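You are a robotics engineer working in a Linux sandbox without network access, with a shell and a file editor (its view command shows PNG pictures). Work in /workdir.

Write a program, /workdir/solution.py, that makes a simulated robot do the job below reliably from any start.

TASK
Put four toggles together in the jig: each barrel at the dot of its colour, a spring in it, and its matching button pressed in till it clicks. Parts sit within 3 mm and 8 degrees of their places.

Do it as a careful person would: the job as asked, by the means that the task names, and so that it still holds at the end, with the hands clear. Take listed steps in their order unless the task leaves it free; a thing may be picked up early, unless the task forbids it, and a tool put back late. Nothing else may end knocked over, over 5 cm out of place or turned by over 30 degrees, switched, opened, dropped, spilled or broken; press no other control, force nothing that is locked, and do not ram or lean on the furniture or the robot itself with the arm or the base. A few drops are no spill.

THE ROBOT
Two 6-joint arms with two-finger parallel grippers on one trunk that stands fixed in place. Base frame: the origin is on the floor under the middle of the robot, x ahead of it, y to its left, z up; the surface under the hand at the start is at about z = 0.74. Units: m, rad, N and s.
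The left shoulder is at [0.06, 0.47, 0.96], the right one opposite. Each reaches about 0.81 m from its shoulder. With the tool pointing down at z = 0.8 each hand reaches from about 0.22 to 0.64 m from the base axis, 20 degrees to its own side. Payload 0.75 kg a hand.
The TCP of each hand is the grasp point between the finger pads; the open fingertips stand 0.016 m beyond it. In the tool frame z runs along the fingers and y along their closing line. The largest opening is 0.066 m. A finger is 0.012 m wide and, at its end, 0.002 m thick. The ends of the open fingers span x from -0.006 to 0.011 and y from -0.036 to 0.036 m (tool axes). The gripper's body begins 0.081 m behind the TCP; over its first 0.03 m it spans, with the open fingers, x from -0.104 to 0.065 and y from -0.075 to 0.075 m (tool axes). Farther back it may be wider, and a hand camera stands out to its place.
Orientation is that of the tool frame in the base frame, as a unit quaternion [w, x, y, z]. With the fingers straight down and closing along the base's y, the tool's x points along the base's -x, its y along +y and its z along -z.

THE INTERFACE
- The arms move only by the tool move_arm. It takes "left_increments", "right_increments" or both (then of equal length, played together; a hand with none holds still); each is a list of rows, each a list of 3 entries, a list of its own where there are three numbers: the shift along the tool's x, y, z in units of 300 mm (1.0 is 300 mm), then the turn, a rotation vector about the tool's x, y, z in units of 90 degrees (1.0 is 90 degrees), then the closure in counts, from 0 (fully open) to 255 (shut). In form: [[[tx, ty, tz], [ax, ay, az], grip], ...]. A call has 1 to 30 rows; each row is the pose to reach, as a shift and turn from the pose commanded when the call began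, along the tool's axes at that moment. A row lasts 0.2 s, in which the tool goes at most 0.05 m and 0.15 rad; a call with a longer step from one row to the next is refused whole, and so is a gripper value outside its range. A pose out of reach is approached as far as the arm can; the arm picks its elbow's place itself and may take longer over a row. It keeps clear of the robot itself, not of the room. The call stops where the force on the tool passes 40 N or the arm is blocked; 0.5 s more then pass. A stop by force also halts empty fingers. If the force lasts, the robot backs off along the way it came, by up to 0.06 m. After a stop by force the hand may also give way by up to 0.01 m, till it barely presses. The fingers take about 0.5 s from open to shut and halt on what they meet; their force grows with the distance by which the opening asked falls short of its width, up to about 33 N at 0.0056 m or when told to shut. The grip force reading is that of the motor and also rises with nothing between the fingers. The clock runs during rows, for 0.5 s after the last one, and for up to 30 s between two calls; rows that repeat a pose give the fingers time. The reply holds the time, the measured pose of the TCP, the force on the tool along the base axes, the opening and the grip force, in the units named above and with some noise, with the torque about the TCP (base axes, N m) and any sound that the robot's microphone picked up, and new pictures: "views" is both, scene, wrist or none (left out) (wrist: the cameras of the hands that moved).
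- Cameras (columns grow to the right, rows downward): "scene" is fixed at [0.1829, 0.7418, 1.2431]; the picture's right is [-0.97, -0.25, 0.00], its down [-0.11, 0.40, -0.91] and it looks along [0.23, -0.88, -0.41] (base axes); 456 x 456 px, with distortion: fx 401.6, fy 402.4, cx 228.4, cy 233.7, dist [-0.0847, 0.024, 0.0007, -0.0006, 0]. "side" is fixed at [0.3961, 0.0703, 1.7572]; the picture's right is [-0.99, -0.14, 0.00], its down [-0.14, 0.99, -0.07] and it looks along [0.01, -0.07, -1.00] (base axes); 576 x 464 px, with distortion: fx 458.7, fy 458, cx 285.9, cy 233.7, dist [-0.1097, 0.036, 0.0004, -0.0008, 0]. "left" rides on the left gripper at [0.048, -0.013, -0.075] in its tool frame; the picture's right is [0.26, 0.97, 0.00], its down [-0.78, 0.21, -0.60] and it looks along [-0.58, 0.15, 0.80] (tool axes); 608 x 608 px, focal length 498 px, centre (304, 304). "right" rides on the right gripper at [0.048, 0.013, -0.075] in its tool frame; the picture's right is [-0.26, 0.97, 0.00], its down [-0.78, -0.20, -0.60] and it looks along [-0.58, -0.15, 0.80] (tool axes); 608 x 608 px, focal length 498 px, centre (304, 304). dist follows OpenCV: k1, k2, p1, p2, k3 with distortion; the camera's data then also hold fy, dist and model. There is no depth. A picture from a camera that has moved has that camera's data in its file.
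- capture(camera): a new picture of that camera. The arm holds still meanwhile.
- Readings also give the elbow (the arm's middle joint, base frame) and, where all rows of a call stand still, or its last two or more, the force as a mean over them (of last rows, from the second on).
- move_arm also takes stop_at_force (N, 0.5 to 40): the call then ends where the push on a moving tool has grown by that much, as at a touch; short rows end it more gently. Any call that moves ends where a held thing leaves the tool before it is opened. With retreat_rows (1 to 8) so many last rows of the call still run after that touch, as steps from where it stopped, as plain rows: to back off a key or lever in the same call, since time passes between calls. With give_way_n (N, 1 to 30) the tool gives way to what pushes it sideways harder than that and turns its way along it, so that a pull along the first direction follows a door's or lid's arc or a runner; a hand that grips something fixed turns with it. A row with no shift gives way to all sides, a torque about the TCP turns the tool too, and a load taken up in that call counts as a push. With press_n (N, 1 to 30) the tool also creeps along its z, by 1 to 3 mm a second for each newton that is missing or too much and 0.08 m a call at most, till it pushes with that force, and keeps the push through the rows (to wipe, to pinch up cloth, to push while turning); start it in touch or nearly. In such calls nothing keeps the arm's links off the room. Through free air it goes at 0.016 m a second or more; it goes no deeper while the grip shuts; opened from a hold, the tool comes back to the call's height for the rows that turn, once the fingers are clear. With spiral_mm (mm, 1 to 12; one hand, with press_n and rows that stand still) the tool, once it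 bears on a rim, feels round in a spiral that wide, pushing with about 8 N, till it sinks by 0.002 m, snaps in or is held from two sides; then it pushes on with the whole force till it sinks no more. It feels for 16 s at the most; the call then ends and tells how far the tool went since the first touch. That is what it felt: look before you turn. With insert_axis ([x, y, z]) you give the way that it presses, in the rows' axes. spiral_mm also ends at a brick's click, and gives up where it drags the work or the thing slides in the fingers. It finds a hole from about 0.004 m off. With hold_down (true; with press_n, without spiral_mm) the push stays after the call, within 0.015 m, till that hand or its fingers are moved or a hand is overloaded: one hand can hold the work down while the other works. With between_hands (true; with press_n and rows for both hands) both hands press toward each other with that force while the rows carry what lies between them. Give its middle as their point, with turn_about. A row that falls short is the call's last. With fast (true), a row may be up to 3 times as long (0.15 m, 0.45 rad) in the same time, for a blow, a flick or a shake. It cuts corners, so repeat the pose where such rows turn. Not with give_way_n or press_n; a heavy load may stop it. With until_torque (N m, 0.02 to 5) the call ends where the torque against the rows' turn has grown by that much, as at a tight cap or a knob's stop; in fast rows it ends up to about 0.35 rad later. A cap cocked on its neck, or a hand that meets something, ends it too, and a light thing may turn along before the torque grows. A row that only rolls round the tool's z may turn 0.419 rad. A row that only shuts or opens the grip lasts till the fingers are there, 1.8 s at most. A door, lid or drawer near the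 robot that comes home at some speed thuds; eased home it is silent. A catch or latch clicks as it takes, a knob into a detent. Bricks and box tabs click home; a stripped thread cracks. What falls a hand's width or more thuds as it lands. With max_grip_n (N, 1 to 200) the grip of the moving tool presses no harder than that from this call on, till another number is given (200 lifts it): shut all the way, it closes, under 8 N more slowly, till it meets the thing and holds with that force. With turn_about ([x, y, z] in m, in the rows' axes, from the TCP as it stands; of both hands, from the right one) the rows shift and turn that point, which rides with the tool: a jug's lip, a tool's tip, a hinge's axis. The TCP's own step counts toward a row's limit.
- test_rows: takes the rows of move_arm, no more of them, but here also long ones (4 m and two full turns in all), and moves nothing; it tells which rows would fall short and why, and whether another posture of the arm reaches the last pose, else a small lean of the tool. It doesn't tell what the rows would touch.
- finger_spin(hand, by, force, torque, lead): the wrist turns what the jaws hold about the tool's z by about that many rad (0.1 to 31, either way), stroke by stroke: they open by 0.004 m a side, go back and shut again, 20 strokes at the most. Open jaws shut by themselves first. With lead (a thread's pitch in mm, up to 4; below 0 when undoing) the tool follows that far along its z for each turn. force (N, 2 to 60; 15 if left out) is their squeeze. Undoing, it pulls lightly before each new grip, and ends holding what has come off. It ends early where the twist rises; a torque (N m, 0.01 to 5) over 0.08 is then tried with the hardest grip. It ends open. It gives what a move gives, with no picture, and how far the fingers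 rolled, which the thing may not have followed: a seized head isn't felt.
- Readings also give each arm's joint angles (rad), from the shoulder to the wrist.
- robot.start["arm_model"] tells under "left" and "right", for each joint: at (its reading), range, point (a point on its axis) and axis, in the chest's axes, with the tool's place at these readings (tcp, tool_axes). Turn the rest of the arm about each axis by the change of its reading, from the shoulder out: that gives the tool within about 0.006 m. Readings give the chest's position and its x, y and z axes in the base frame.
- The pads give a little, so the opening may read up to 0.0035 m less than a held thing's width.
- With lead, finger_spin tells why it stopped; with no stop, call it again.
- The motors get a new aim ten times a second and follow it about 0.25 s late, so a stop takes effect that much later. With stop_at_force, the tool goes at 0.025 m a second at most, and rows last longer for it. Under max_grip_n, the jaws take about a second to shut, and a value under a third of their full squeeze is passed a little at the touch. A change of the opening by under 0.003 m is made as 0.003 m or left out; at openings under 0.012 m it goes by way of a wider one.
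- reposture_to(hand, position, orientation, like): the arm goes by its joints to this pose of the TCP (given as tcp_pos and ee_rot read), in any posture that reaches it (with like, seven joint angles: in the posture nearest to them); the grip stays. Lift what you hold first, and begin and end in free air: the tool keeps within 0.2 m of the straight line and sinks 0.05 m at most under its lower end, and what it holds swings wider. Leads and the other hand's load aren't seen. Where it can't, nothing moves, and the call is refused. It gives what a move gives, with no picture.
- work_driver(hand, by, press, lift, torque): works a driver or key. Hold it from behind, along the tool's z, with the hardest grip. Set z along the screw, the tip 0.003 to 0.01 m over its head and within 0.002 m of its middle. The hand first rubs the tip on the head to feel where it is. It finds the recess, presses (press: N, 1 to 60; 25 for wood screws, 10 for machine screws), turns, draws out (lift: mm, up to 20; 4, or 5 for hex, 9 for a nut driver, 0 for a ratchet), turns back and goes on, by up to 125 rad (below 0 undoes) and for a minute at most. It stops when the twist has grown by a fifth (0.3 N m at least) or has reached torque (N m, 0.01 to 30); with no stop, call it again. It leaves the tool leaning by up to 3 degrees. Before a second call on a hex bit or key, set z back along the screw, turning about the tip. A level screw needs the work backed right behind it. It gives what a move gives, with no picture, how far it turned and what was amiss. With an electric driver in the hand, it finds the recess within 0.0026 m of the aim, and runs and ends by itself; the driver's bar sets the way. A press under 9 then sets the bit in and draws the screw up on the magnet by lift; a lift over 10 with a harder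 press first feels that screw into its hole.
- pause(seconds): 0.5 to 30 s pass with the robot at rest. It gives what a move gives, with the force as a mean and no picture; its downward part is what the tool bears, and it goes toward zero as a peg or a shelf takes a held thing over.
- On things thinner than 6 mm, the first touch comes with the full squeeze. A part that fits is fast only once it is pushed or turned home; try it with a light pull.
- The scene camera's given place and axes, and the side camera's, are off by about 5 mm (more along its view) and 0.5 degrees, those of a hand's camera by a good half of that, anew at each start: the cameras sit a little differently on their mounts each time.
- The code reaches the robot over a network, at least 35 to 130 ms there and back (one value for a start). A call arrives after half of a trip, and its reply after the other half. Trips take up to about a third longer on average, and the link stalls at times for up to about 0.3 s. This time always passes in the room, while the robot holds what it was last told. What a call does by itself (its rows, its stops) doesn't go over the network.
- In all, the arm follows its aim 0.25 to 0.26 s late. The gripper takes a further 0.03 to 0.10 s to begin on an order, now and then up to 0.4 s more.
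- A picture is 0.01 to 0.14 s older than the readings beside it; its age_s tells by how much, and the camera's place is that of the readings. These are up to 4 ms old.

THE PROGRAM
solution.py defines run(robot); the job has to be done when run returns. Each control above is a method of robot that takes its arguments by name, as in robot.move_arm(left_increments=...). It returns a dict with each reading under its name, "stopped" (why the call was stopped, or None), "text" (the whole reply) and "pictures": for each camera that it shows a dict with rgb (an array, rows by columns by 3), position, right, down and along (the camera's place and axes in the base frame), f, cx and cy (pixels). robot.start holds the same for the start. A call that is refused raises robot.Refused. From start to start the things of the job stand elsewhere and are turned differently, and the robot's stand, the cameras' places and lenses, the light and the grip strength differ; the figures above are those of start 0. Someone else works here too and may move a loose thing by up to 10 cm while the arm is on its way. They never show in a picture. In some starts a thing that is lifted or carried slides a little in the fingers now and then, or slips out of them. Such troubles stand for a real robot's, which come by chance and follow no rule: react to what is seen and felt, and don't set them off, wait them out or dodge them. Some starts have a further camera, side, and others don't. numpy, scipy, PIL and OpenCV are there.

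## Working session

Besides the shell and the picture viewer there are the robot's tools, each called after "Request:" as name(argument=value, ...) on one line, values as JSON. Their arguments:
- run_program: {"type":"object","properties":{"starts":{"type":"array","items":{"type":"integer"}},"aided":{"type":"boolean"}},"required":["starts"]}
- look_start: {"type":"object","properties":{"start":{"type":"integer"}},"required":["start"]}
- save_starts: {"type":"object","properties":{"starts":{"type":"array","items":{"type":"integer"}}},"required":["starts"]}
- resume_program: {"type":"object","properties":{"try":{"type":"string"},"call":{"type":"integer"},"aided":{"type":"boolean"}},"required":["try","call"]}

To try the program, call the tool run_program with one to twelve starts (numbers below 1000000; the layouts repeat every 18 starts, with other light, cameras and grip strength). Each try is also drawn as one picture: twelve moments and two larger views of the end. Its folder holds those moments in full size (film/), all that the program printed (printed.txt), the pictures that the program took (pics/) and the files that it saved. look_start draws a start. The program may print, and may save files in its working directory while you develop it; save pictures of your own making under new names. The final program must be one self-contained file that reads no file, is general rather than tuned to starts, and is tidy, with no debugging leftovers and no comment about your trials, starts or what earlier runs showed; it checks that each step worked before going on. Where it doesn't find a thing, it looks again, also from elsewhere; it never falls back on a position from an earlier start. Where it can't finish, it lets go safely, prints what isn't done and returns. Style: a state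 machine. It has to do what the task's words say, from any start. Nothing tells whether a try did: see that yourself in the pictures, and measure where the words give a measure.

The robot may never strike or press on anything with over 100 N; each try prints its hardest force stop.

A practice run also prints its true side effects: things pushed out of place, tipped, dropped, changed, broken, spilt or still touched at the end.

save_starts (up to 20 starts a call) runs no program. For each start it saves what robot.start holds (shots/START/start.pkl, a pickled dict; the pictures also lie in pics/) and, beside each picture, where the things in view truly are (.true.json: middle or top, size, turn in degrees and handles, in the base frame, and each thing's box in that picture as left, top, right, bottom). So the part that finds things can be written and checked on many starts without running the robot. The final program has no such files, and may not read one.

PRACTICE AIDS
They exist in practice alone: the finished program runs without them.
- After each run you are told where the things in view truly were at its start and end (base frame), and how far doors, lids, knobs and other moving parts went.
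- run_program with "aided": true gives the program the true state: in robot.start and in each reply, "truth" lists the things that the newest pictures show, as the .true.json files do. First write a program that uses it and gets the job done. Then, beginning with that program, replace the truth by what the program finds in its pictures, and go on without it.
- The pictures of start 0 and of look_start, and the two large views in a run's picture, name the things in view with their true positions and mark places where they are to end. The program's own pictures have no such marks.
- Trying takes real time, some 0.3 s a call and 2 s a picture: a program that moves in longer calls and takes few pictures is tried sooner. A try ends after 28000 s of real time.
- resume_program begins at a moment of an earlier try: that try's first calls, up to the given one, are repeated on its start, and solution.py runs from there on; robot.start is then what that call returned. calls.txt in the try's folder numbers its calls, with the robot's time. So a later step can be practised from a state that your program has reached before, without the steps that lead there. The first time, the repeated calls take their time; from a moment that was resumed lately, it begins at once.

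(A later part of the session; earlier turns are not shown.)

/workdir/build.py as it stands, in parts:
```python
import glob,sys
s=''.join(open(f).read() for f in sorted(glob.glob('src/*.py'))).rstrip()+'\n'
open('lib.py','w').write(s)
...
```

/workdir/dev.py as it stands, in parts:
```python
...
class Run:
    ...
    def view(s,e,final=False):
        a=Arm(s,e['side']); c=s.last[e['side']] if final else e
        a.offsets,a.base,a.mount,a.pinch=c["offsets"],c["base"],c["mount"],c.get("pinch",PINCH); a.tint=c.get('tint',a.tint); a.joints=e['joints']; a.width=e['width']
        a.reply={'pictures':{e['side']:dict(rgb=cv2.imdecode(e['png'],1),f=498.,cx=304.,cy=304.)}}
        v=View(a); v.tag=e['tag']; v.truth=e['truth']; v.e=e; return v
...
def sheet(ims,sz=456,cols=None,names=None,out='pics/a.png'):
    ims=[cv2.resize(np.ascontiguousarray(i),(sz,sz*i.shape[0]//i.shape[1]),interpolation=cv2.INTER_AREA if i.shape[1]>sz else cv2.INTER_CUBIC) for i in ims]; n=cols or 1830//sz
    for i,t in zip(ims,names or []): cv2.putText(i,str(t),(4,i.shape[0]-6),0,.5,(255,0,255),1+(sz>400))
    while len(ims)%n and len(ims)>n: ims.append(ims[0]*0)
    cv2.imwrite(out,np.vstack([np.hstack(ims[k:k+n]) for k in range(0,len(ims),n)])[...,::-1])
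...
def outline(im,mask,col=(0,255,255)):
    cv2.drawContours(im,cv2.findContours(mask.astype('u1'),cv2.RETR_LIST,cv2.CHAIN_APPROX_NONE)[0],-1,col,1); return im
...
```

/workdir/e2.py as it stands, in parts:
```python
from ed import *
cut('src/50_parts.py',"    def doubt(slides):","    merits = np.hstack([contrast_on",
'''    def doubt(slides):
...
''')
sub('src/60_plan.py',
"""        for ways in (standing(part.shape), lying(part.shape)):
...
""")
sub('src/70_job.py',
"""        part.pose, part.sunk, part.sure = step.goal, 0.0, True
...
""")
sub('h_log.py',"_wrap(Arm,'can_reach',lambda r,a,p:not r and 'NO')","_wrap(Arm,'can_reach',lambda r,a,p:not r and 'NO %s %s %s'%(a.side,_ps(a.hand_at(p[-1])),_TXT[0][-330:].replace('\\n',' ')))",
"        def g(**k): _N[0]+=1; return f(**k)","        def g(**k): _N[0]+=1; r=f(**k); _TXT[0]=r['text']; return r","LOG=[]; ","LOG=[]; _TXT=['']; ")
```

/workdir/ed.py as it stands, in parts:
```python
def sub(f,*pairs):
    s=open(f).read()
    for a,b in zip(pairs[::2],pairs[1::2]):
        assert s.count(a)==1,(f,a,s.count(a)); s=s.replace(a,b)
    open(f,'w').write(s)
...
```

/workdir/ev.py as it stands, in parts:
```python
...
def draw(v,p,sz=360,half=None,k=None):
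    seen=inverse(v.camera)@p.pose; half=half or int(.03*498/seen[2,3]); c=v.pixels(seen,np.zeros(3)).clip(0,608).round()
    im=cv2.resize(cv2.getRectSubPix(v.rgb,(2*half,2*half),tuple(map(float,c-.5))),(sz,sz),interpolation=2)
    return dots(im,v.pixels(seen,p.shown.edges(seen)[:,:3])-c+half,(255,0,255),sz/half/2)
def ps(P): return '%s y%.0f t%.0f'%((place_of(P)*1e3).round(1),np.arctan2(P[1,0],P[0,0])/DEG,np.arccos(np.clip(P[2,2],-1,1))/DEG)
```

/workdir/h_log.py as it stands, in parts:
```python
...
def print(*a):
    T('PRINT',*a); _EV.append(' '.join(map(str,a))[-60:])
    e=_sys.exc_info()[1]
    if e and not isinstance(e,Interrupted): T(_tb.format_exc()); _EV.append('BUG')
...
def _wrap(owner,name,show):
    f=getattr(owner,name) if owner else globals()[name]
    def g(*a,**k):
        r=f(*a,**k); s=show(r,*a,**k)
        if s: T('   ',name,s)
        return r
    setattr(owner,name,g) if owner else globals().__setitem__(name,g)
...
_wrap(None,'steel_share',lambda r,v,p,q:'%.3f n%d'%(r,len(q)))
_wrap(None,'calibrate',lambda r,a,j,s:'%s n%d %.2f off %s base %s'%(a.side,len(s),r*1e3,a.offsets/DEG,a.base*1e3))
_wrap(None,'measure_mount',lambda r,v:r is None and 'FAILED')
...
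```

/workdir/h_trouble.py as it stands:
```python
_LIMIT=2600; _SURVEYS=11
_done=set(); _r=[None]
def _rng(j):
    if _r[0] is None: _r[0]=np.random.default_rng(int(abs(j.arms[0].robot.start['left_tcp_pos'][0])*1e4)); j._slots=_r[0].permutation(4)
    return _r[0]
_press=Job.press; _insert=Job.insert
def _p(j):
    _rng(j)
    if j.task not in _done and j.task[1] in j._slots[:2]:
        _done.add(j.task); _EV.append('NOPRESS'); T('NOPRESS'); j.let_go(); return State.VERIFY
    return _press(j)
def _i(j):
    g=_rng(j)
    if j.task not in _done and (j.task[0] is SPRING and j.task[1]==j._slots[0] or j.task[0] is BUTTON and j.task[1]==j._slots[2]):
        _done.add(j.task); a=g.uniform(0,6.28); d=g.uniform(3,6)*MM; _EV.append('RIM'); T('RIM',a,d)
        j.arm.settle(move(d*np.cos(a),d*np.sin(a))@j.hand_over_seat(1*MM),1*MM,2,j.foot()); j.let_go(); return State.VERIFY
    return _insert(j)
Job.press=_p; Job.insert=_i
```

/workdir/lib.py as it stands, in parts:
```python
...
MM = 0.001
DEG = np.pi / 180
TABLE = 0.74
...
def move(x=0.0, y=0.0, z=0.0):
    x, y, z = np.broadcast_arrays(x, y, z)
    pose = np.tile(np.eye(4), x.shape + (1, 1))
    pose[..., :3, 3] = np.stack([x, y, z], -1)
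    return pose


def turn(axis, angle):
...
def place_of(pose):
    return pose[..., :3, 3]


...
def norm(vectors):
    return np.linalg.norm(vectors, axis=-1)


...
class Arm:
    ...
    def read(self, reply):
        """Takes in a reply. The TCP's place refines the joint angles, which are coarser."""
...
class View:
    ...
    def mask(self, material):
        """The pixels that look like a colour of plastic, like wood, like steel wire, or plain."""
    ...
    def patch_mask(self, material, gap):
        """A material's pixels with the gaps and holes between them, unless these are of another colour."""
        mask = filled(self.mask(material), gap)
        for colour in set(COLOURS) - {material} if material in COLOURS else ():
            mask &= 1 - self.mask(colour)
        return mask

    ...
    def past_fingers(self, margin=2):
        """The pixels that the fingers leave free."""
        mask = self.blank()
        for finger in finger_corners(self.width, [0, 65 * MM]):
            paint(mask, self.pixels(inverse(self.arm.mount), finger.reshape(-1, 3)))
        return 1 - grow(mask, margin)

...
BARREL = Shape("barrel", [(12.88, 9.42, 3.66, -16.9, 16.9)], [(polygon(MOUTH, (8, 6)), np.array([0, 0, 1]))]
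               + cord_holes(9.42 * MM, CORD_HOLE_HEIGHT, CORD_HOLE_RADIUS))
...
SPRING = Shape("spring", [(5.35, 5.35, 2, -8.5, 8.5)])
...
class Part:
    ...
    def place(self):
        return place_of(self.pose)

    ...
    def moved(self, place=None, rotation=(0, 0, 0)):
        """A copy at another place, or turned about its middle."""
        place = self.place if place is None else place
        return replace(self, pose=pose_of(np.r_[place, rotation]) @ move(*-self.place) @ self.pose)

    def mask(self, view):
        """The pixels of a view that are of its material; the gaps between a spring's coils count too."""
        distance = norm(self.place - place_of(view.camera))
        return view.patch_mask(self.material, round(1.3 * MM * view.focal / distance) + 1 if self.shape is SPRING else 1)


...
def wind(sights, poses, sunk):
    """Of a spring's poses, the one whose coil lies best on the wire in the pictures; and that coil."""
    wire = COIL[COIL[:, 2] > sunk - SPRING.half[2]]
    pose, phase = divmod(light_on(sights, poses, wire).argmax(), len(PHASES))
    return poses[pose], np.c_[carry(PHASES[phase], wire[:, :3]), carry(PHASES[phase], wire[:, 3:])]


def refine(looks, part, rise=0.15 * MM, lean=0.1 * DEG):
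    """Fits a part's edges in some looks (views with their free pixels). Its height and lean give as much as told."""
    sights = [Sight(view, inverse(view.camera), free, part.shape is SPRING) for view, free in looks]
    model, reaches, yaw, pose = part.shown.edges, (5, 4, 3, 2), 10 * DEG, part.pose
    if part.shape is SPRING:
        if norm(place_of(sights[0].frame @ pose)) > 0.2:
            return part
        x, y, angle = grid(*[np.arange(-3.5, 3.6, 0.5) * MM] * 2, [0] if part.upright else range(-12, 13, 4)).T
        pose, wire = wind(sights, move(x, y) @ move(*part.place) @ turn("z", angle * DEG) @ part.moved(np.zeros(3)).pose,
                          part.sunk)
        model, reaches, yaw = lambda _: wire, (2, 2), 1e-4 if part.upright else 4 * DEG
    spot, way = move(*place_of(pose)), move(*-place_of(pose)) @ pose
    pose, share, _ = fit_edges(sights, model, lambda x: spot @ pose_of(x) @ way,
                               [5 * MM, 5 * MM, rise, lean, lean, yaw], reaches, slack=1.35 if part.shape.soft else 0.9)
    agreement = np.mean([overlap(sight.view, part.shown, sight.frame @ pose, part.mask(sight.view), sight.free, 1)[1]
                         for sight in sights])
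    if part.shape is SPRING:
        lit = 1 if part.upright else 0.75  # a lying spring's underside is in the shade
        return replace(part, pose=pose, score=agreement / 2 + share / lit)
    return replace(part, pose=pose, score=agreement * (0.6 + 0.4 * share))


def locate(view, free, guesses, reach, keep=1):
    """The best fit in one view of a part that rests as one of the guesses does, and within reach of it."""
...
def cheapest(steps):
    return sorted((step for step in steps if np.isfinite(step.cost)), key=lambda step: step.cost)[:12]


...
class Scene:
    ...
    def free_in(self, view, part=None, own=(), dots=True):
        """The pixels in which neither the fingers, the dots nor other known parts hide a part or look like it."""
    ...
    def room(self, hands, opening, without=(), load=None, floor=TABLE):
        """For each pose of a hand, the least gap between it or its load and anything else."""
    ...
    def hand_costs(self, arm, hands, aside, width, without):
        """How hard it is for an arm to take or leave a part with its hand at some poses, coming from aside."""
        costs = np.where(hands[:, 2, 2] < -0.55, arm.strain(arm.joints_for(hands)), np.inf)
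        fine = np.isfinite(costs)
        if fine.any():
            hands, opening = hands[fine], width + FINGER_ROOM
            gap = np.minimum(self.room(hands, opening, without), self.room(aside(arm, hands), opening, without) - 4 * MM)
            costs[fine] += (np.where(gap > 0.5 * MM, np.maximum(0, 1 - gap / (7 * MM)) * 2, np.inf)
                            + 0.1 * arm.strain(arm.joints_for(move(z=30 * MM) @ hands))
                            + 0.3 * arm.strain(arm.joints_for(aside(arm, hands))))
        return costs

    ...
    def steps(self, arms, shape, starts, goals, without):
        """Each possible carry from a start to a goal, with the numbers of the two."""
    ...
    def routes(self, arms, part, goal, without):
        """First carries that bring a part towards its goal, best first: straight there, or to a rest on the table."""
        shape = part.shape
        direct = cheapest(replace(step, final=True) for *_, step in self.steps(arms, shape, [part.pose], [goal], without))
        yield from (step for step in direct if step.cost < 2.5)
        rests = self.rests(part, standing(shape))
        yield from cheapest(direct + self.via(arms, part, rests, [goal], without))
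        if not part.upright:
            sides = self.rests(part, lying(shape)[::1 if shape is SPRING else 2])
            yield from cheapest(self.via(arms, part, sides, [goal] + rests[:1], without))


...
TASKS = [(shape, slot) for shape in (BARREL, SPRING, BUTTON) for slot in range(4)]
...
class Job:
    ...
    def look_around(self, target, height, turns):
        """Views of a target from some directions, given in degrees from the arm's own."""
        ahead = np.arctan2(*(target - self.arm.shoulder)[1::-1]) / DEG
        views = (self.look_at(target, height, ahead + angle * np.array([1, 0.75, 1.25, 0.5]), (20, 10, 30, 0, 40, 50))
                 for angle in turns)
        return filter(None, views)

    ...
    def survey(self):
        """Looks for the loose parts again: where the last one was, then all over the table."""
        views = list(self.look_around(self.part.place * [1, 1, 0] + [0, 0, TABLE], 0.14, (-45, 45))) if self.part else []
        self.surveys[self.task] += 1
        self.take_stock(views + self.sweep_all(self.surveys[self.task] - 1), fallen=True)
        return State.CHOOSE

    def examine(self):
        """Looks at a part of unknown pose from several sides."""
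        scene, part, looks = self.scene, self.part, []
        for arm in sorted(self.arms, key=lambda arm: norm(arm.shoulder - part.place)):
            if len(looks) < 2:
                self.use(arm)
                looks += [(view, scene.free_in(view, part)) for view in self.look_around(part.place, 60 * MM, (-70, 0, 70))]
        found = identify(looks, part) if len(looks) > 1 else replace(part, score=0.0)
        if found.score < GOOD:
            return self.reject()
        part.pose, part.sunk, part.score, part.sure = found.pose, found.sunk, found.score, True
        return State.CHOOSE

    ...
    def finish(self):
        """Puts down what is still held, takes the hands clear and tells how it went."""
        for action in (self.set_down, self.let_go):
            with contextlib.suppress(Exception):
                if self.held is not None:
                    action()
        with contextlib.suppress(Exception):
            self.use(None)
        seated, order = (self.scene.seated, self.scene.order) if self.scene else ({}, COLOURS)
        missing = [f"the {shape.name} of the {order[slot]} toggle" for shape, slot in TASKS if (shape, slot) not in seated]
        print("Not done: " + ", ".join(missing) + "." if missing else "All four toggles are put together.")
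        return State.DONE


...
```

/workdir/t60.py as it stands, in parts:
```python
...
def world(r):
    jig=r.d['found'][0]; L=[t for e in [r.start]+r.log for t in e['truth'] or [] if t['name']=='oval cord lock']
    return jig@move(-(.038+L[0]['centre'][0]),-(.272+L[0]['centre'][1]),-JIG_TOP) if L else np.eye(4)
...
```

```bash
cd /workdir && cat > e4.py <<'E'
from ed import *
import re,glob
sub('src/50_parts.py',"""        distance = norm(self.place - place_of(view.camera))
        return view.patch_mask(self.material, round(1.3 * MM * view.focal / distance) + 1 if self.shape is SPRING else 1)
""","""        gap = 1.3 * MM * view.focal / norm(self.place - place_of(view.camera)) if self.shape is SPRING else 0
        return view.patch_mask(self.material, round(gap) + 1)
""","""        pose, wire = wind(sights, move(x, y) @ move(*part.place) @ turn("z", angle * DEG) @ part.moved(np.zeros(3)).pose,
                          part.sunk)
""","""        poses = move(x, y) @ move(*part.place) @ turn("z", angle * DEG) @ part.moved(np.zeros(3)).pose
        pose, wire = wind(sights, poses, part.sunk)
""")
sub('src/60_plan.py',"""            gap = np.minimum(self.room(hands, opening, without), self.room(aside(arm, hands), opening, without) - 4 * MM)
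""","""            gap = np.minimum(self.room(hands, opening, without),
                             self.room(aside(arm, hands), opening, without) - 4 * MM)
""","""        direct = cheapest(replace(step, final=True) for *_, step in self.steps(arms, shape, [part.pose], [goal], without))
""","""        direct = cheapest(replace(step, final=True)
                          for *_, step in self.steps(arms, shape, [part.pose], [goal], without))
""")
sub('src/70_job.py',"""        views = list(self.look_around(self.part.place * [1, 1, 0] + [0, 0, TABLE], 0.14, (-45, 45))) if self.part else []
""","""        views = list(self.look_around(np.r_[self.part.place[:2], TABLE], 0.14, (-45, 45))) if self.part else []
""","""                looks += [(view, scene.free_in(view, part)) for view in self.look_around(part.place, 60 * MM, (-70, 0, 70))]
""","""                views = self.look_around(part.place, 60 * MM, (-70, 0, 70))
                looks += [(view, scene.free_in(view, part)) for view in views]
""","""        missing = [f"the {shape.name} of the {order[slot]} toggle" for shape, slot in TASKS if (shape, slot) not in seated]
""","""        missing = [f"the {order[slot]} toggle's {shape.name}" for shape, slot in TASKS if (shape, slot) not in seated]
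""")
for f in glob.glob('src/*.py')+['h_log.py','t60.py','ev.py','t67.py','t63.py']:
    s=open(f).read()
    s=re.sub(r'\bcarry\((?!self\))','apply(',s)
    s=re.sub(r'(?<![\w.])calibrate\((?!self\))','fit_arm(',s).replace("_wrap(None,'calibrate'","_wrap(None,'fit_arm'")
    open(f,'w').write(s)
E
python3 e4.py; python3 build.py h_log.py; awk 'length>120{print FILENAME":"FNR": "length": "$0}' src/*.py; grep -n "carry\|fit_arm" lib.py | cut -c1-140
```

```text
1906 lines
622:def fit_arm(arm, jig, sightings):
1089:    """One carry: which arm takes the part at which pose, how it holds it, and where it puts it."""
1227:        """Each possible carry from a start to a goal, with the numbers of the two."""
1300:    CARRY = "carry"
1435:            fit_arm(arm, self.scene.jig, sightings)
1463:            if len(good) >= least and fit_arm(arm, scene.jig, good) < tolerance:
1623:    def carry(self):
```

Request:
run_program(starts=[2000,2001,2002,2003,2004,2005], aided=true)

```text
start 2000: the program ran to its end; ended at 1023 s after 548 calls; force stops 0; side effects: none; picture: runs/023_start2000/film.png
truly, at the start (base frame, m): red toggle barrel middle [0.533, 0.176, 0.757], turned 60.0 degrees; toggle spring middle [0.447, 0.043, 0.753], turned -94.0 degrees; yellow toggle barrel middle [0.361, 0.139, 0.757], turned 48.0 degrees; toggle spring middle [0.445, 0.007, 0.753], turned -94.0 degrees; green toggle barrel middle [0.42, 0.182, 0.757], turned -58.0 degrees; toggle spring middle [0.442, -0.028, 0.753], turned -94.0 degrees; blue toggle barrel middle [0.326, 0.054, 0.757], turned 133.0 degrees; toggle spring middle [0.44, -0.064, 0.753], turned -94.0 degrees; red toggle button middle [0.419, -0.217, 0.759], turned -63.0 degrees; yellow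 toggle button middle [0.44, -0.152, 0.759], turned -63.0 degrees; green toggle button middle [0.397, -0.174, 0.759], turned -63.0 degrees; blue toggle button middle [0.462, -0.195, 0.759], turned -63.0 degrees; button holder middle [0.429, -0.184, 0.745], turned -63.0 degrees; strap buckle middle [0.36, -0.282, 0.746], turned -82.0 degrees; oval cord lock middle [0.5, -0.282, 0.746], turned -160.0 degrees; half-round ring middle [0.43, -0.338, 0.745], turned -105.0 degrees
truly, at the end (base frame, m): red toggle barrel middle [0.538, 0.067, 0.765], turned 90.0 degrees; toggle spring middle [0.538, 0.015, 0.759], turned -88.0 degrees; yellow toggle barrel middle [0.538, 0.015, 0.765], turned 90.0 degrees; toggle spring middle [0.537, -0.037, 0.759], turned -108.0 degrees; green toggle barrel middle [0.537, -0.037, 0.765], turned 90.0 degrees; toggle spring middle [0.538, -0.089, 0.759], turned -75.0 degrees; blue toggle barrel middle [0.539, -0.089, 0.765], turned 90.0 degrees; toggle spring middle [0.538, 0.067, 0.759], turned -134.0 degrees; red toggle button middle [0.538, 0.067, 0.782], turned 90.0 degrees; yellow toggle button middle [0.538, 0.015, 0.782], turned 91.0 degrees; green toggle button middle [0.537, -0.037, 0.782], turned -89.0 degrees; blue toggle button middle [0.539, -0.089, 0.782], turned -90.0 degrees; sample case middle [0.43, -0.51, 0.75], turned -90.0 degrees; white cord reel middle [0.468, 0.37, 0.761], turned -90.0 degrees; half-round ring middle [0.43, -0.338, 0.745], turned -105.0 degrees; strap buckle middle [0.36, -0.282, 0.746], turned -82.0 degrees
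real 540 cpu 45 MB 343 ba1:set_down | ba2:set_down | bu0:set_down | bu1:set_down | All four toggles are put together.

start 2001: the program ran to its end; ended at 811 s after 429 calls; force stops 0; side effects: none; picture: runs/023_start2001/film.png
truly, at the start (base frame, m): red toggle barrel middle [0.515, 0.113, 0.757], turned 89.0 degrees; toggle spring middle [0.244, 0.091, 0.753], turned -87.0 degrees; yellow toggle barrel middle [0.319, 0.242, 0.757], turned 79.0 degrees; toggle spring middle [0.246, 0.055, 0.753], turned -87.0 degrees; green toggle barrel middle [0.376, 0.217, 0.757], turned -100.0 degrees; toggle spring middle [0.247, 0.019, 0.753], turned -87.0 degrees; blue toggle barrel middle [0.254, 0.183, 0.757], turned -179.0 degrees; toggle spring middle [0.249, -0.017, 0.753], turned -87.0 degrees; red toggle button middle [0.302, -0.141, 0.759], turned -82.0 degrees; yellow toggle button middle [0.343, -0.087, 0.759], turned -82.0 degrees; green toggle button middle [0.295, -0.093, 0.759], turned -82.0 degrees; blue toggle button middle [0.349, -0.134, 0.759], turned -82.0 degrees; button holder middle [0.322, -0.114, 0.745], turned -82.0 degrees; white cord reel middle [0.368, 0.42, 0.761], turned -90.0 degrees; spring holder middle [0.246, 0.037, 0.744], turned -87.0 degrees; orange cord reel middle [0.429, 0.42, 0.761], turned -90.0 degrees
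truly, at the end (base frame, m): red toggle barrel middle [0.438, 0.117, 0.765], turned 90.0 degrees; yellow toggle barrel middle [0.439, 0.066, 0.765], turned 90.0 degrees; green toggle barrel middle [0.438, 0.014, 0.765], turned -90.0 degrees; blue toggle barrel middle [0.439, -0.037, 0.765], turned -90.0 degrees; toggle spring middle [0.438, 0.014, 0.759], turned -55.0 degrees; red toggle button middle [0.438, 0.117, 0.782], turned -91.0 degrees; yellow toggle button middle [0.439, 0.066, 0.782], turned -91.0 degrees; green toggle button middle [0.438, 0.014, 0.782], turned -90.0 degrees; blue toggle button middle [0.439, -0.037, 0.782], turned -89.0 degrees; sample case middle [0.33, -0.46, 0.75], turned -90.0 degrees; white cord reel middle [0.368, 0.42, 0.761], turned -90.0 degrees; orange cord reel middle [0.429, 0.42, 0.761], turned -90.0 degrees; reel holder middle [0.46, 0.5, 0.762], turned 0.0 degrees; sample case lid middle [0.502, -0.46, 0.764], turned -90.0 degrees; red cord reel middle [0.491, 0.42, 0.761], turned -90.0 degrees; folded green shorts middle [0.447, 0.663, 0.763], turned -89.0 degrees
real 413 cpu 46 MB 321 All four toggles are put together.

start 2002: the program ran to its end; ended at 708 s after 300 calls; force stops 0; side effects: none; picture: runs/023_start2002/film.png
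truly, at the start (base frame, m): red toggle barrel middle [0.387, 0.147, 0.757], turned -52.0 degrees; toggle spring middle [0.349, 0.054, 0.753], turned -57.0 degrees; yellow toggle barrel middle [0.382, 0.203, 0.757], turned -62.0 degrees; toggle spring middle [0.368, 0.023, 0.753], turned -57.0 degrees; green toggle barrel middle [0.465, 0.119, 0.757], turned -119.0 degrees; toggle spring middle [0.388, -0.007, 0.753], turned -57.0 degrees; blue toggle barrel middle [0.302, 0.173, 0.757], turned -114.0 degrees; toggle spring middle [0.407, -0.037, 0.753], turned -57.0 degrees; red toggle button middle [0.409, -0.195, 0.759], turned -99.0 degrees; yellow toggle button middle [0.464, -0.155, 0.759], turned -99.0 degrees; green toggle button middle [0.416, -0.148, 0.759], turned -99.0 degrees; blue toggle button middle [0.457, -0.202, 0.759], turned -99.0 degrees; button holder middle [0.436, -0.175, 0.745], turned -99.0 degrees; spring holder middle [0.378, 0.008, 0.744], turned -57.0 degrees; white cord reel middle [0.468, 0.37, 0.761], turned -90.0 degrees; strap buckle middle [0.36, -0.282, 0.746], turned -82.0 degrees
truly, at the end (base frame, m): red toggle barrel middle [0.537, 0.068, 0.765], turned -90.0 degrees; yellow toggle barrel middle [0.538, 0.016, 0.765], turned 91.0 degrees; green toggle barrel middle [0.537, -0.037, 0.765], turned 89.0 degrees; blue toggle barrel middle [0.302, 0.173, 0.757], turned -114.0 degrees; red toggle button middle [0.409, -0.195, 0.759], turned -99.0 degrees; yellow toggle button middle [0.464, -0.155, 0.759], turned -99.0 degrees; green toggle button middle [0.416, -0.148, 0.759], turned -99.0 degrees; blue toggle button middle [0.457, -0.202, 0.759], turned -99.0 degrees; spring holder middle [0.378, 0.008, 0.744], turned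 -57.0 degrees; white cord reel middle [0.468, 0.37, 0.761], turned -90.0 degrees; orange cord reel middle [0.529, 0.37, 0.761], turned -90.0 degrees; folded green shorts middle [0.546, 0.613, 0.763], turned -89.0 degrees; red cord reel middle [0.591, 0.37, 0.761], turned -90.0 degrees; reel holder middle [0.56, 0.45, 0.762], turned 0.0 degrees; folded green shorts middle [0.533, 0.603, 0.747], turned -91.0 degrees; button holder middle [0.436, -0.175, 0.745], turned -99.0 degrees
real 419 cpu 116 MB 294 ba2:set_down | ba3:survey | ba3:examine | ba3:survey | ba3:examine | ba3:survey | ba3:examine | ba3:survey | ba3:examine | ba3:survey | LIMIT

start 2003: the program ran to its end; ended at 913 s after 481 calls; force stops 0; side effects: none; picture: runs/023_start2003/film.png
truly, at the start (base frame, m): red toggle barrel middle [0.547, 0.113, 0.757], turned -146.0 degrees; toggle spring middle [0.412, -0.022, 0.753], turned -106.0 degrees; yellow toggle barrel middle [0.382, 0.13, 0.757], turned -88.0 degrees; toggle spring middle [0.402, -0.057, 0.753], turned -106.0 degrees; green toggle barrel middle [0.504, 0.098, 0.757], turned -80.0 degrees; toggle spring middle [0.393, -0.091, 0.753], turned -106.0 degrees; blue toggle barrel middle [0.437, 0.106, 0.757], turned 63.0 degrees; toggle spring middle [0.383, -0.126, 0.753], turned -106.0 degrees; red toggle button middle [0.345, -0.262, 0.759], turned -69.0 degrees; yellow toggle button middle [0.373, -0.2, 0.759], turned -69.0 degrees; green toggle button middle [0.328, -0.217, 0.759], turned -69.0 degrees; blue toggle button middle [0.39, -0.245, 0.759], turned -69.0 degrees; spring holder middle [0.398, -0.074, 0.744], turned -106.0 degrees; button holder middle [0.359, -0.231, 0.745], turned -69.0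 degrees; strap buckle middle [0.36, -0.332, 0.746], turned -82.0 degrees; oval cord lock middle [0.5, -0.332, 0.746], turned -160.0 degrees
truly, at the end (base frame, m): red toggle barrel middle [0.538, 0.017, 0.765], turned -91.0 degrees; yellow toggle barrel middle [0.538, -0.034, 0.765], turned -90.0 degrees; green toggle barrel middle [0.537, -0.087, 0.765], turned 90.0 degrees; blue toggle barrel middle [0.538, -0.138, 0.765], turned 90.0 degrees; toggle spring middle [0.539, -0.034, 0.759], turned -165.0 degrees; red toggle button middle [0.538, 0.017, 0.782], turned 89.0 degrees; yellow toggle button middle [0.538, -0.034, 0.782], turned -90.0 degrees; green toggle button middle [0.537, -0.087, 0.782], turned -90.0 degrees; blue toggle button middle [0.538, -0.138, 0.782], turned -90.0 degrees; sample case middle [0.43, -0.56, 0.75], turned -90.0 degrees; half-round ring middle [0.43, -0.388, 0.745], turned -105.0 degrees; strap buckle middle [0.36, -0.332, 0.746], turned -82.0 degrees; white cord reel middle [0.468, 0.32, 0.761], turned -90.0 degrees; folded green shorts middle [0.547, 0.563, 0.763], turned -89.0 degrees; folded green shorts middle [0.533, 0.553, 0.747], turned -91.0 degrees; oval cord lock middle [0.5, -0.332, 0.746], turned -160.0 degrees
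real 478 cpu 38 MB 329 ba2:set_down | bu0:set_down | All four toggles are put together.

start 2004: the program ran to its end; ended at 822 s after 426 calls; force stops 0; side effects: none; picture: runs/023_start2004/film.png
truly, at the start (base frame, m): red toggle barrel middle [0.452, 0.139, 0.757], turned 115.0 degrees; toggle spring middle [0.325, -0.007, 0.753], turned -91.0 degrees; yellow toggle barrel middle [0.288, 0.114, 0.757], turned 8.0 degrees; toggle spring middle [0.324, -0.043, 0.753], turned -91.0 degrees; green toggle barrel middle [0.451, 0.082, 0.757], turned -89.0 degrees; toggle spring middle [0.323, -0.079, 0.753], turned -91.0 degrees; blue toggle barrel middle [0.381, 0.048, 0.757], turned -44.0 degrees; toggle spring middle [0.323, -0.115, 0.753], turned -91.0 degrees; red toggle button middle [0.392, -0.241, 0.759], turned -114.0 degrees; yellow toggle button middle [0.456, -0.218, 0.759], turned -114.0 degrees; green toggle button middle [0.412, -0.198, 0.759], turned -114.0 degrees; blue toggle button middle [0.436, -0.261, 0.759], turned -114.0 degrees; button holder middle [0.424, -0.23, 0.745], turned -114.0 degrees; oval cord lock middle [0.45, -0.332, 0.746], turned -160.0 degrees; strap buckle middle [0.31, -0.332, 0.746], turned -82.0 degrees; half-round ring middle [0.38, -0.388, 0.745], turned -105.0 degrees
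truly, at the end (base frame, m): red toggle barrel middle [0.487, 0.018, 0.765], turned 90.0 degrees; toggle spring middle [0.489, -0.137, 0.759], turned -58.0 degrees; yellow toggle barrel middle [0.488, -0.034, 0.765], turned -89.0 degrees; toggle spring middle [0.487, -0.086, 0.759], turned -106.0 degrees; green toggle barrel middle [0.487, -0.086, 0.765], turned 90.0 degrees; toggle spring middle [0.488, -0.035, 0.759], turned -103.0 degrees; blue toggle barrel middle [0.488, -0.138, 0.765], turned -90.0 degrees; toggle spring middle [0.487, 0.018, 0.759], turned -136.0 degrees; red toggle button middle [0.487, 0.018, 0.782], turned -89.0 degrees; yellow toggle button middle [0.488, -0.034, 0.782], turned -89.0 degrees; green toggle button middle [0.487, -0.086, 0.782], turned -90.0 degrees; blue toggle button middle [0.488, -0.138, 0.782], turned -90.0 degrees; sample case middle [0.38, -0.56, 0.75], turned -90.0 degrees; half-round ring middle [0.38, -0.388, 0.745], turned -105.0 degrees; strap buckle middle [0.31, -0.332, 0.746], turned -82.0 degrees; oval cord lock middle [0.45, -0.332, 0.746], turned -160.0 degrees
real 424 cpu 36 MB 305 ba2:set_down | All four toggles are put together.

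start 2005: the program ran to its end; ended at 684 s after 384 calls; force stops 0; side effects: none; picture: runs/023_start2005/film.png
truly, at the start (base frame, m): red toggle barrel middle [0.384, -0.049, 0.757], turned 94.0 degrees; toggle spring middle [0.4, -0.112, 0.753], turned -96.0 degrees; yellow toggle barrel middle [0.416, 0.031, 0.757], turned -56.0 degrees; toggle spring middle [0.397, -0.148, 0.753], turned -96.0 degrees; green toggle barrel middle [0.462, 0.01, 0.757], turned -100.0 degrees; toggle spring middle [0.393, -0.184, 0.753], turned -96.0 degrees; blue toggle barrel middle [0.319, -0.093, 0.757], turned 58.0 degrees; toggle spring middle [0.389, -0.219, 0.753], turned -96.0 degrees; red toggle button middle [0.369, -0.337, 0.759], turned -89.0 degrees; yellow toggle button middle [0.415, -0.288, 0.759], turned -89.0 degrees; green toggle button middle [0.368, -0.289, 0.759], turned -89.0 degrees; blue toggle button middle [0.417, -0.336, 0.759], turned -89.0 degrees; button holder middle [0.392, -0.313, 0.745], turned -89.0 degrees; strap buckle middle [0.36, -0.432, 0.746], turned -82.0 degrees; spring holder middle [0.395, -0.166, 0.744], turned -96.0 degrees; white cord reel middle [0.468, 0.22, 0.761], turned -90.0 degrees
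truly, at the end (base frame, m): red toggle barrel middle [0.539, -0.082, 0.765], turned 90.0 degrees; toggle spring middle [0.538, -0.237, 0.759], turned -43.0 degrees; yellow toggle barrel middle [0.538, -0.134, 0.765], turned -90.0 degrees; toggle spring middle [0.538, -0.185, 0.759], turned -73.0 degrees; green toggle barrel middle [0.538, -0.185, 0.765], turned -90.0 degrees; toggle spring middle [0.537, -0.135, 0.759], turned -106.0 degrees; blue toggle barrel middle [0.539, -0.237, 0.765], turned -89.0 degrees; toggle spring middle [0.539, -0.082, 0.759], turned -76.0 degrees; red toggle button middle [0.539, -0.082, 0.782], turned 90.0 degrees; yellow toggle button middle [0.538, -0.134, 0.782], turned -90.0 degrees; green toggle button middle [0.538, -0.185, 0.782], turned -90.0 degrees; blue toggle button middle [0.539, -0.237, 0.782], turned -89.0 degrees; strap buckle middle [0.36, -0.432, 0.746], turned -82.0 degrees; half-round ring middle [0.43, -0.488, 0.745], turned -105.0 degrees; oval cord lock middle [0.5, -0.432, 0.746], turned -160.0 degrees; sample case middle [0.43, -0.66, 0.75], turned -90.0 degrees
real 359 cpu 32 MB 301 All four toggles are put together.
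```

```bash
cd /workdir && grep -v 'settle\|rim_share\|lower\|in_fing' runs/023_start2002/trace.txt | cut -c1-330 | awk 'NR<12 || /ba3/{f=1} NR<12||f' | grep -v "^    locate \(red\|yel\|gre\)" | sed -n '1,12p;30,60p'; cat > t69.py <<'E'
from t60 import *
r=Run('023_start2002'); ims=[];names=[]
for e in r.log:
    if e['png'] is not None and (e['tag'] in('ba3:reach','ba3:grasp') or e['tag']=='ba3:examine' and len(ims)<4): v=r.view(e); ims.append(v.rgb); names.append(e['tag'])
V=[r.view(e) for e in r.log if e['png'] is not None][:2]
sheet(ims[:4]+[v.rgb for v in V],600,3,names)
E
timeout 100 python3 t69.py
```

```text
calibrate call 0 real 0
    fit_arm left n7 0.33 off [-3.5  0.3 -0.5  2.8  0.7 -4.6] base [ 0.8 13.4  0.6]
    fit_arm right n7 0.48 off [ 3.6 -0.  -0.2  1.  -1.1  2.8] base [  6.3 -39.1   0. ]
    fit_arm left n7 0.33 off [-1.   0.3 -0.5  2.8  0.7 -4.6] base [-0.   2.5  0.6]
    fit_arm right n7 0.48 off [ 0.3 -0.  -0.2  1.  -1.1  2.8] base [ 0.1 -2.6  0. ]
    find_card 0.135 jig [538.7  -8.6 758. ] y0 t0
    take_stock rba [386 147] 0.95; gbu [ 419 -145] 0.92; bba [301 172] 0.92; ybu [ 466 -152] 0.90; rbu [ 412 -193] 0.90; yba [381 204] 0.90; ssp [407 -34] 0.88; gba [465 120] 0.88; ssp [388  -4] 0.88; bbu [ 459 -200] 0.87; ssp [348  54] 0.87; ssp [368  25] 0.85
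find_all call 45 real 55
== red barrel slot 0 left cost 0.5 yaw 38>0 tilt 25>25 w26 
ba0:reach call 49 real 61
ba0:grasp call 50 real 63
ba0:carry call 57 real 68
ba2:verify call 160 real 170
== blue barrel slot 3 right cost 1.8 yaw 67>90 tilt 35>35 w19 
ba3:reach call 164 real 172
    locate blue barrel [300.1 169.  756.6] y65 t0 k0 s0.74 | err[-1.9 -4.  -0.4] dy-1 tt0
ba3:grasp call 165 real 175
    locate blue barrel [299.1 167.4 755.9] y62 t0 k0 s0.67 | err[-2.9 -5.6 -1.1] dy-4 tt0
ba3:survey call 169 real 178
    take_stock ybu [ 467 -152] 0.91; gbu [ 418 -146] 0.90; rbu [ 413 -192] 0.89; bbu [ 460 -200] 0.89; ssp [387  -5] 0.85; ssp [409 -36] 0.85; ssp [348  55] 0.84; ssp [367  25] 0.83; bba [301 172] 0.79?
ba3:examine call 186 real 212
    identify n3 blue barrel [302.9 174.3 757.9] y66 t0 k0 s0.92 | err[0.9 1.3 0.9] dy0 tt0
== blue barrel slot 3 right cost 1.8 yaw 66>90 tilt 35>35 w19 
ba3:reach call 195 real 241
    locate blue barrel [299.4 168.3 757.6] y64 t0 k0 s0.75 | err[-2.6 -4.7  0.6] dy-2 tt0
ba3:grasp call 197 real 245
    locate blue barrel [297.1 164.1 757.1] y60 t0 k0 s0.57 | err[-4.9 -8.9  0.1] dy-6 tt0
ba3:survey call 201 real 249
    take_stock rbu [ 411 -194] 0.91; gbu [ 418 -147] 0.90; ssp [348  54] 0.89; ybu [ 467 -153] 0.89; bbu [ 459 -201] 0.88; ssp [388  -6] 0.83; ssp [368  24] 0.83; ssp [409 -36] 0.80; bba [301 169] 0.66?
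ba3:examine call 218 real 276
    identify n3 blue barrel [302.7 174.3 757.9] y66 t0 k0 s0.88 | err[0.7 1.3 0.9] dy-0 tt0
== blue barrel slot 3 right cost 1.8 yaw 66>90 tilt 35>35 w19 
ba3:reach call 227 real 295
    locate blue barrel [299.4 168.2 757.7] y65 t0 k0 s0.74 | err[-2.6 -4.8  0.7] dy-1 tt0
ba3:grasp call 229 real 299
    locate blue barrel [297.4 164.7 757. ] y62 t0 k0 s0.61 | err[-4.6 -8.3 -0. ] dy-4 tt0
ba3:survey call 234 real 303
    take_stock ssp [408 -35] 0.91; gbu [ 418 -145] 0.90; rbu [ 410 -192] 0.90; bbu [ 459 -199] 0.89; ybu [ 466 -152] 0.89; ssp [368  24] 0.86; ssp [344  52] 0.80 L?; ssp [388  -4] 0.78?; bba [301 169] 0.55?
ba3:examine call 251 real 329
    identify n3 blue barrel [302.7 174.3 757.7] y66 t0 k0 s0.91 | err[0.7 1.3 0.7] dy-0 tt0
== blue barrel slot 3 right cost 1.8 yaw 66>90 tilt 35>35 w19 
ba3:reach call 260 real 352
    locate blue barrel [299.8 168.8 757.4] y65 t0 k0 s0.75 | err[-2.2 -4.2  0.4] dy-1 tt0
```

View /workdir/pics/a.png

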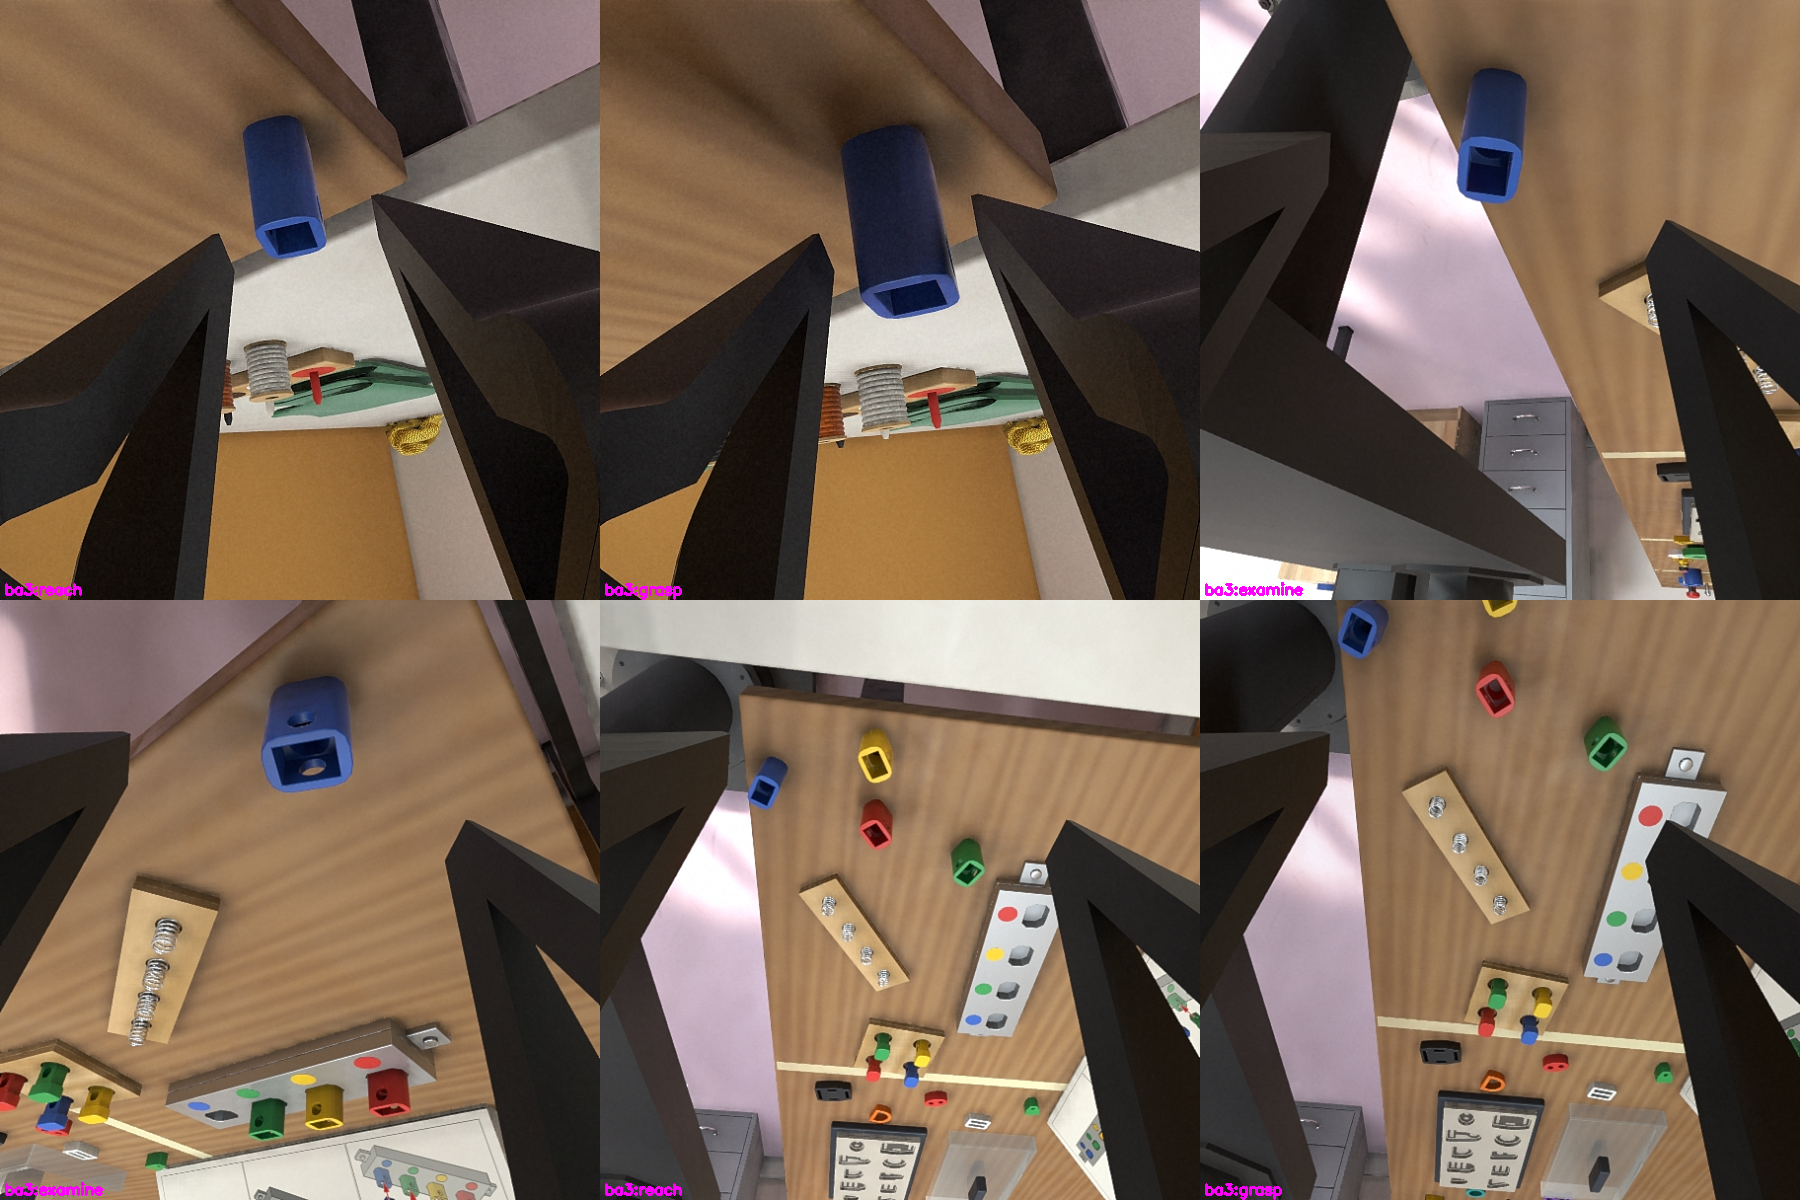

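```bash
cd /workdir && cat > t70.py <<'E'
from t60 import *
r=Run('023_start2002'); W=world(r); ims=[];names=[]
for e in [e for e in r.log if e['png'] is not None and e['tag'] in('ba3:reach','ba3:grasp')][:2]:
    v=r.view(e); t=[t for t in e['truth'] if t['name']=='blue toggle barrel'][0]
    T=Part(BARREL,'blue',W@move(*t['centre'])@turn('z',t['yaw']*DEG)); p=Part(BARREL,'blue',e['part'][2]); free=v.past_fingers()
    f=locate(v,free,[p],14*MM); g=refine([(v,free)],refine([(v,free)],f,3*MM,1*DEG),3*MM,1*DEG)
    print(ps(T.pose),'|',ps(f.pose),f.score,'|',ps(g.pose),g.score, v.arm.tint)
    ims+=[draw(v,T,440),draw(v,f,440),draw(v,g,440),outline(v.rgb.copy(),v.mask('blue'))[80:360,180:460]]
sheet(ims,440,4)
E
timeout 100 python3 t70.py
```

```text
[302.2 173.7 757. ] y-114 t0 | [299.3 167.7 756.6] y64 t0 0.7541986049041779 | [301.7 171.7 753.9] y67 t0 0.9323697111967473 [-0.0542  0.     -0.006 ]
[302.2 173.7 757. ] y-114 t0 | [299.1 167.4 755.9] y62 t0 0.66654492330168 | [301.9 172.  754.2] y67 t0 0.8795525805283492 [-0.0542  0.     -0.006 ]
```

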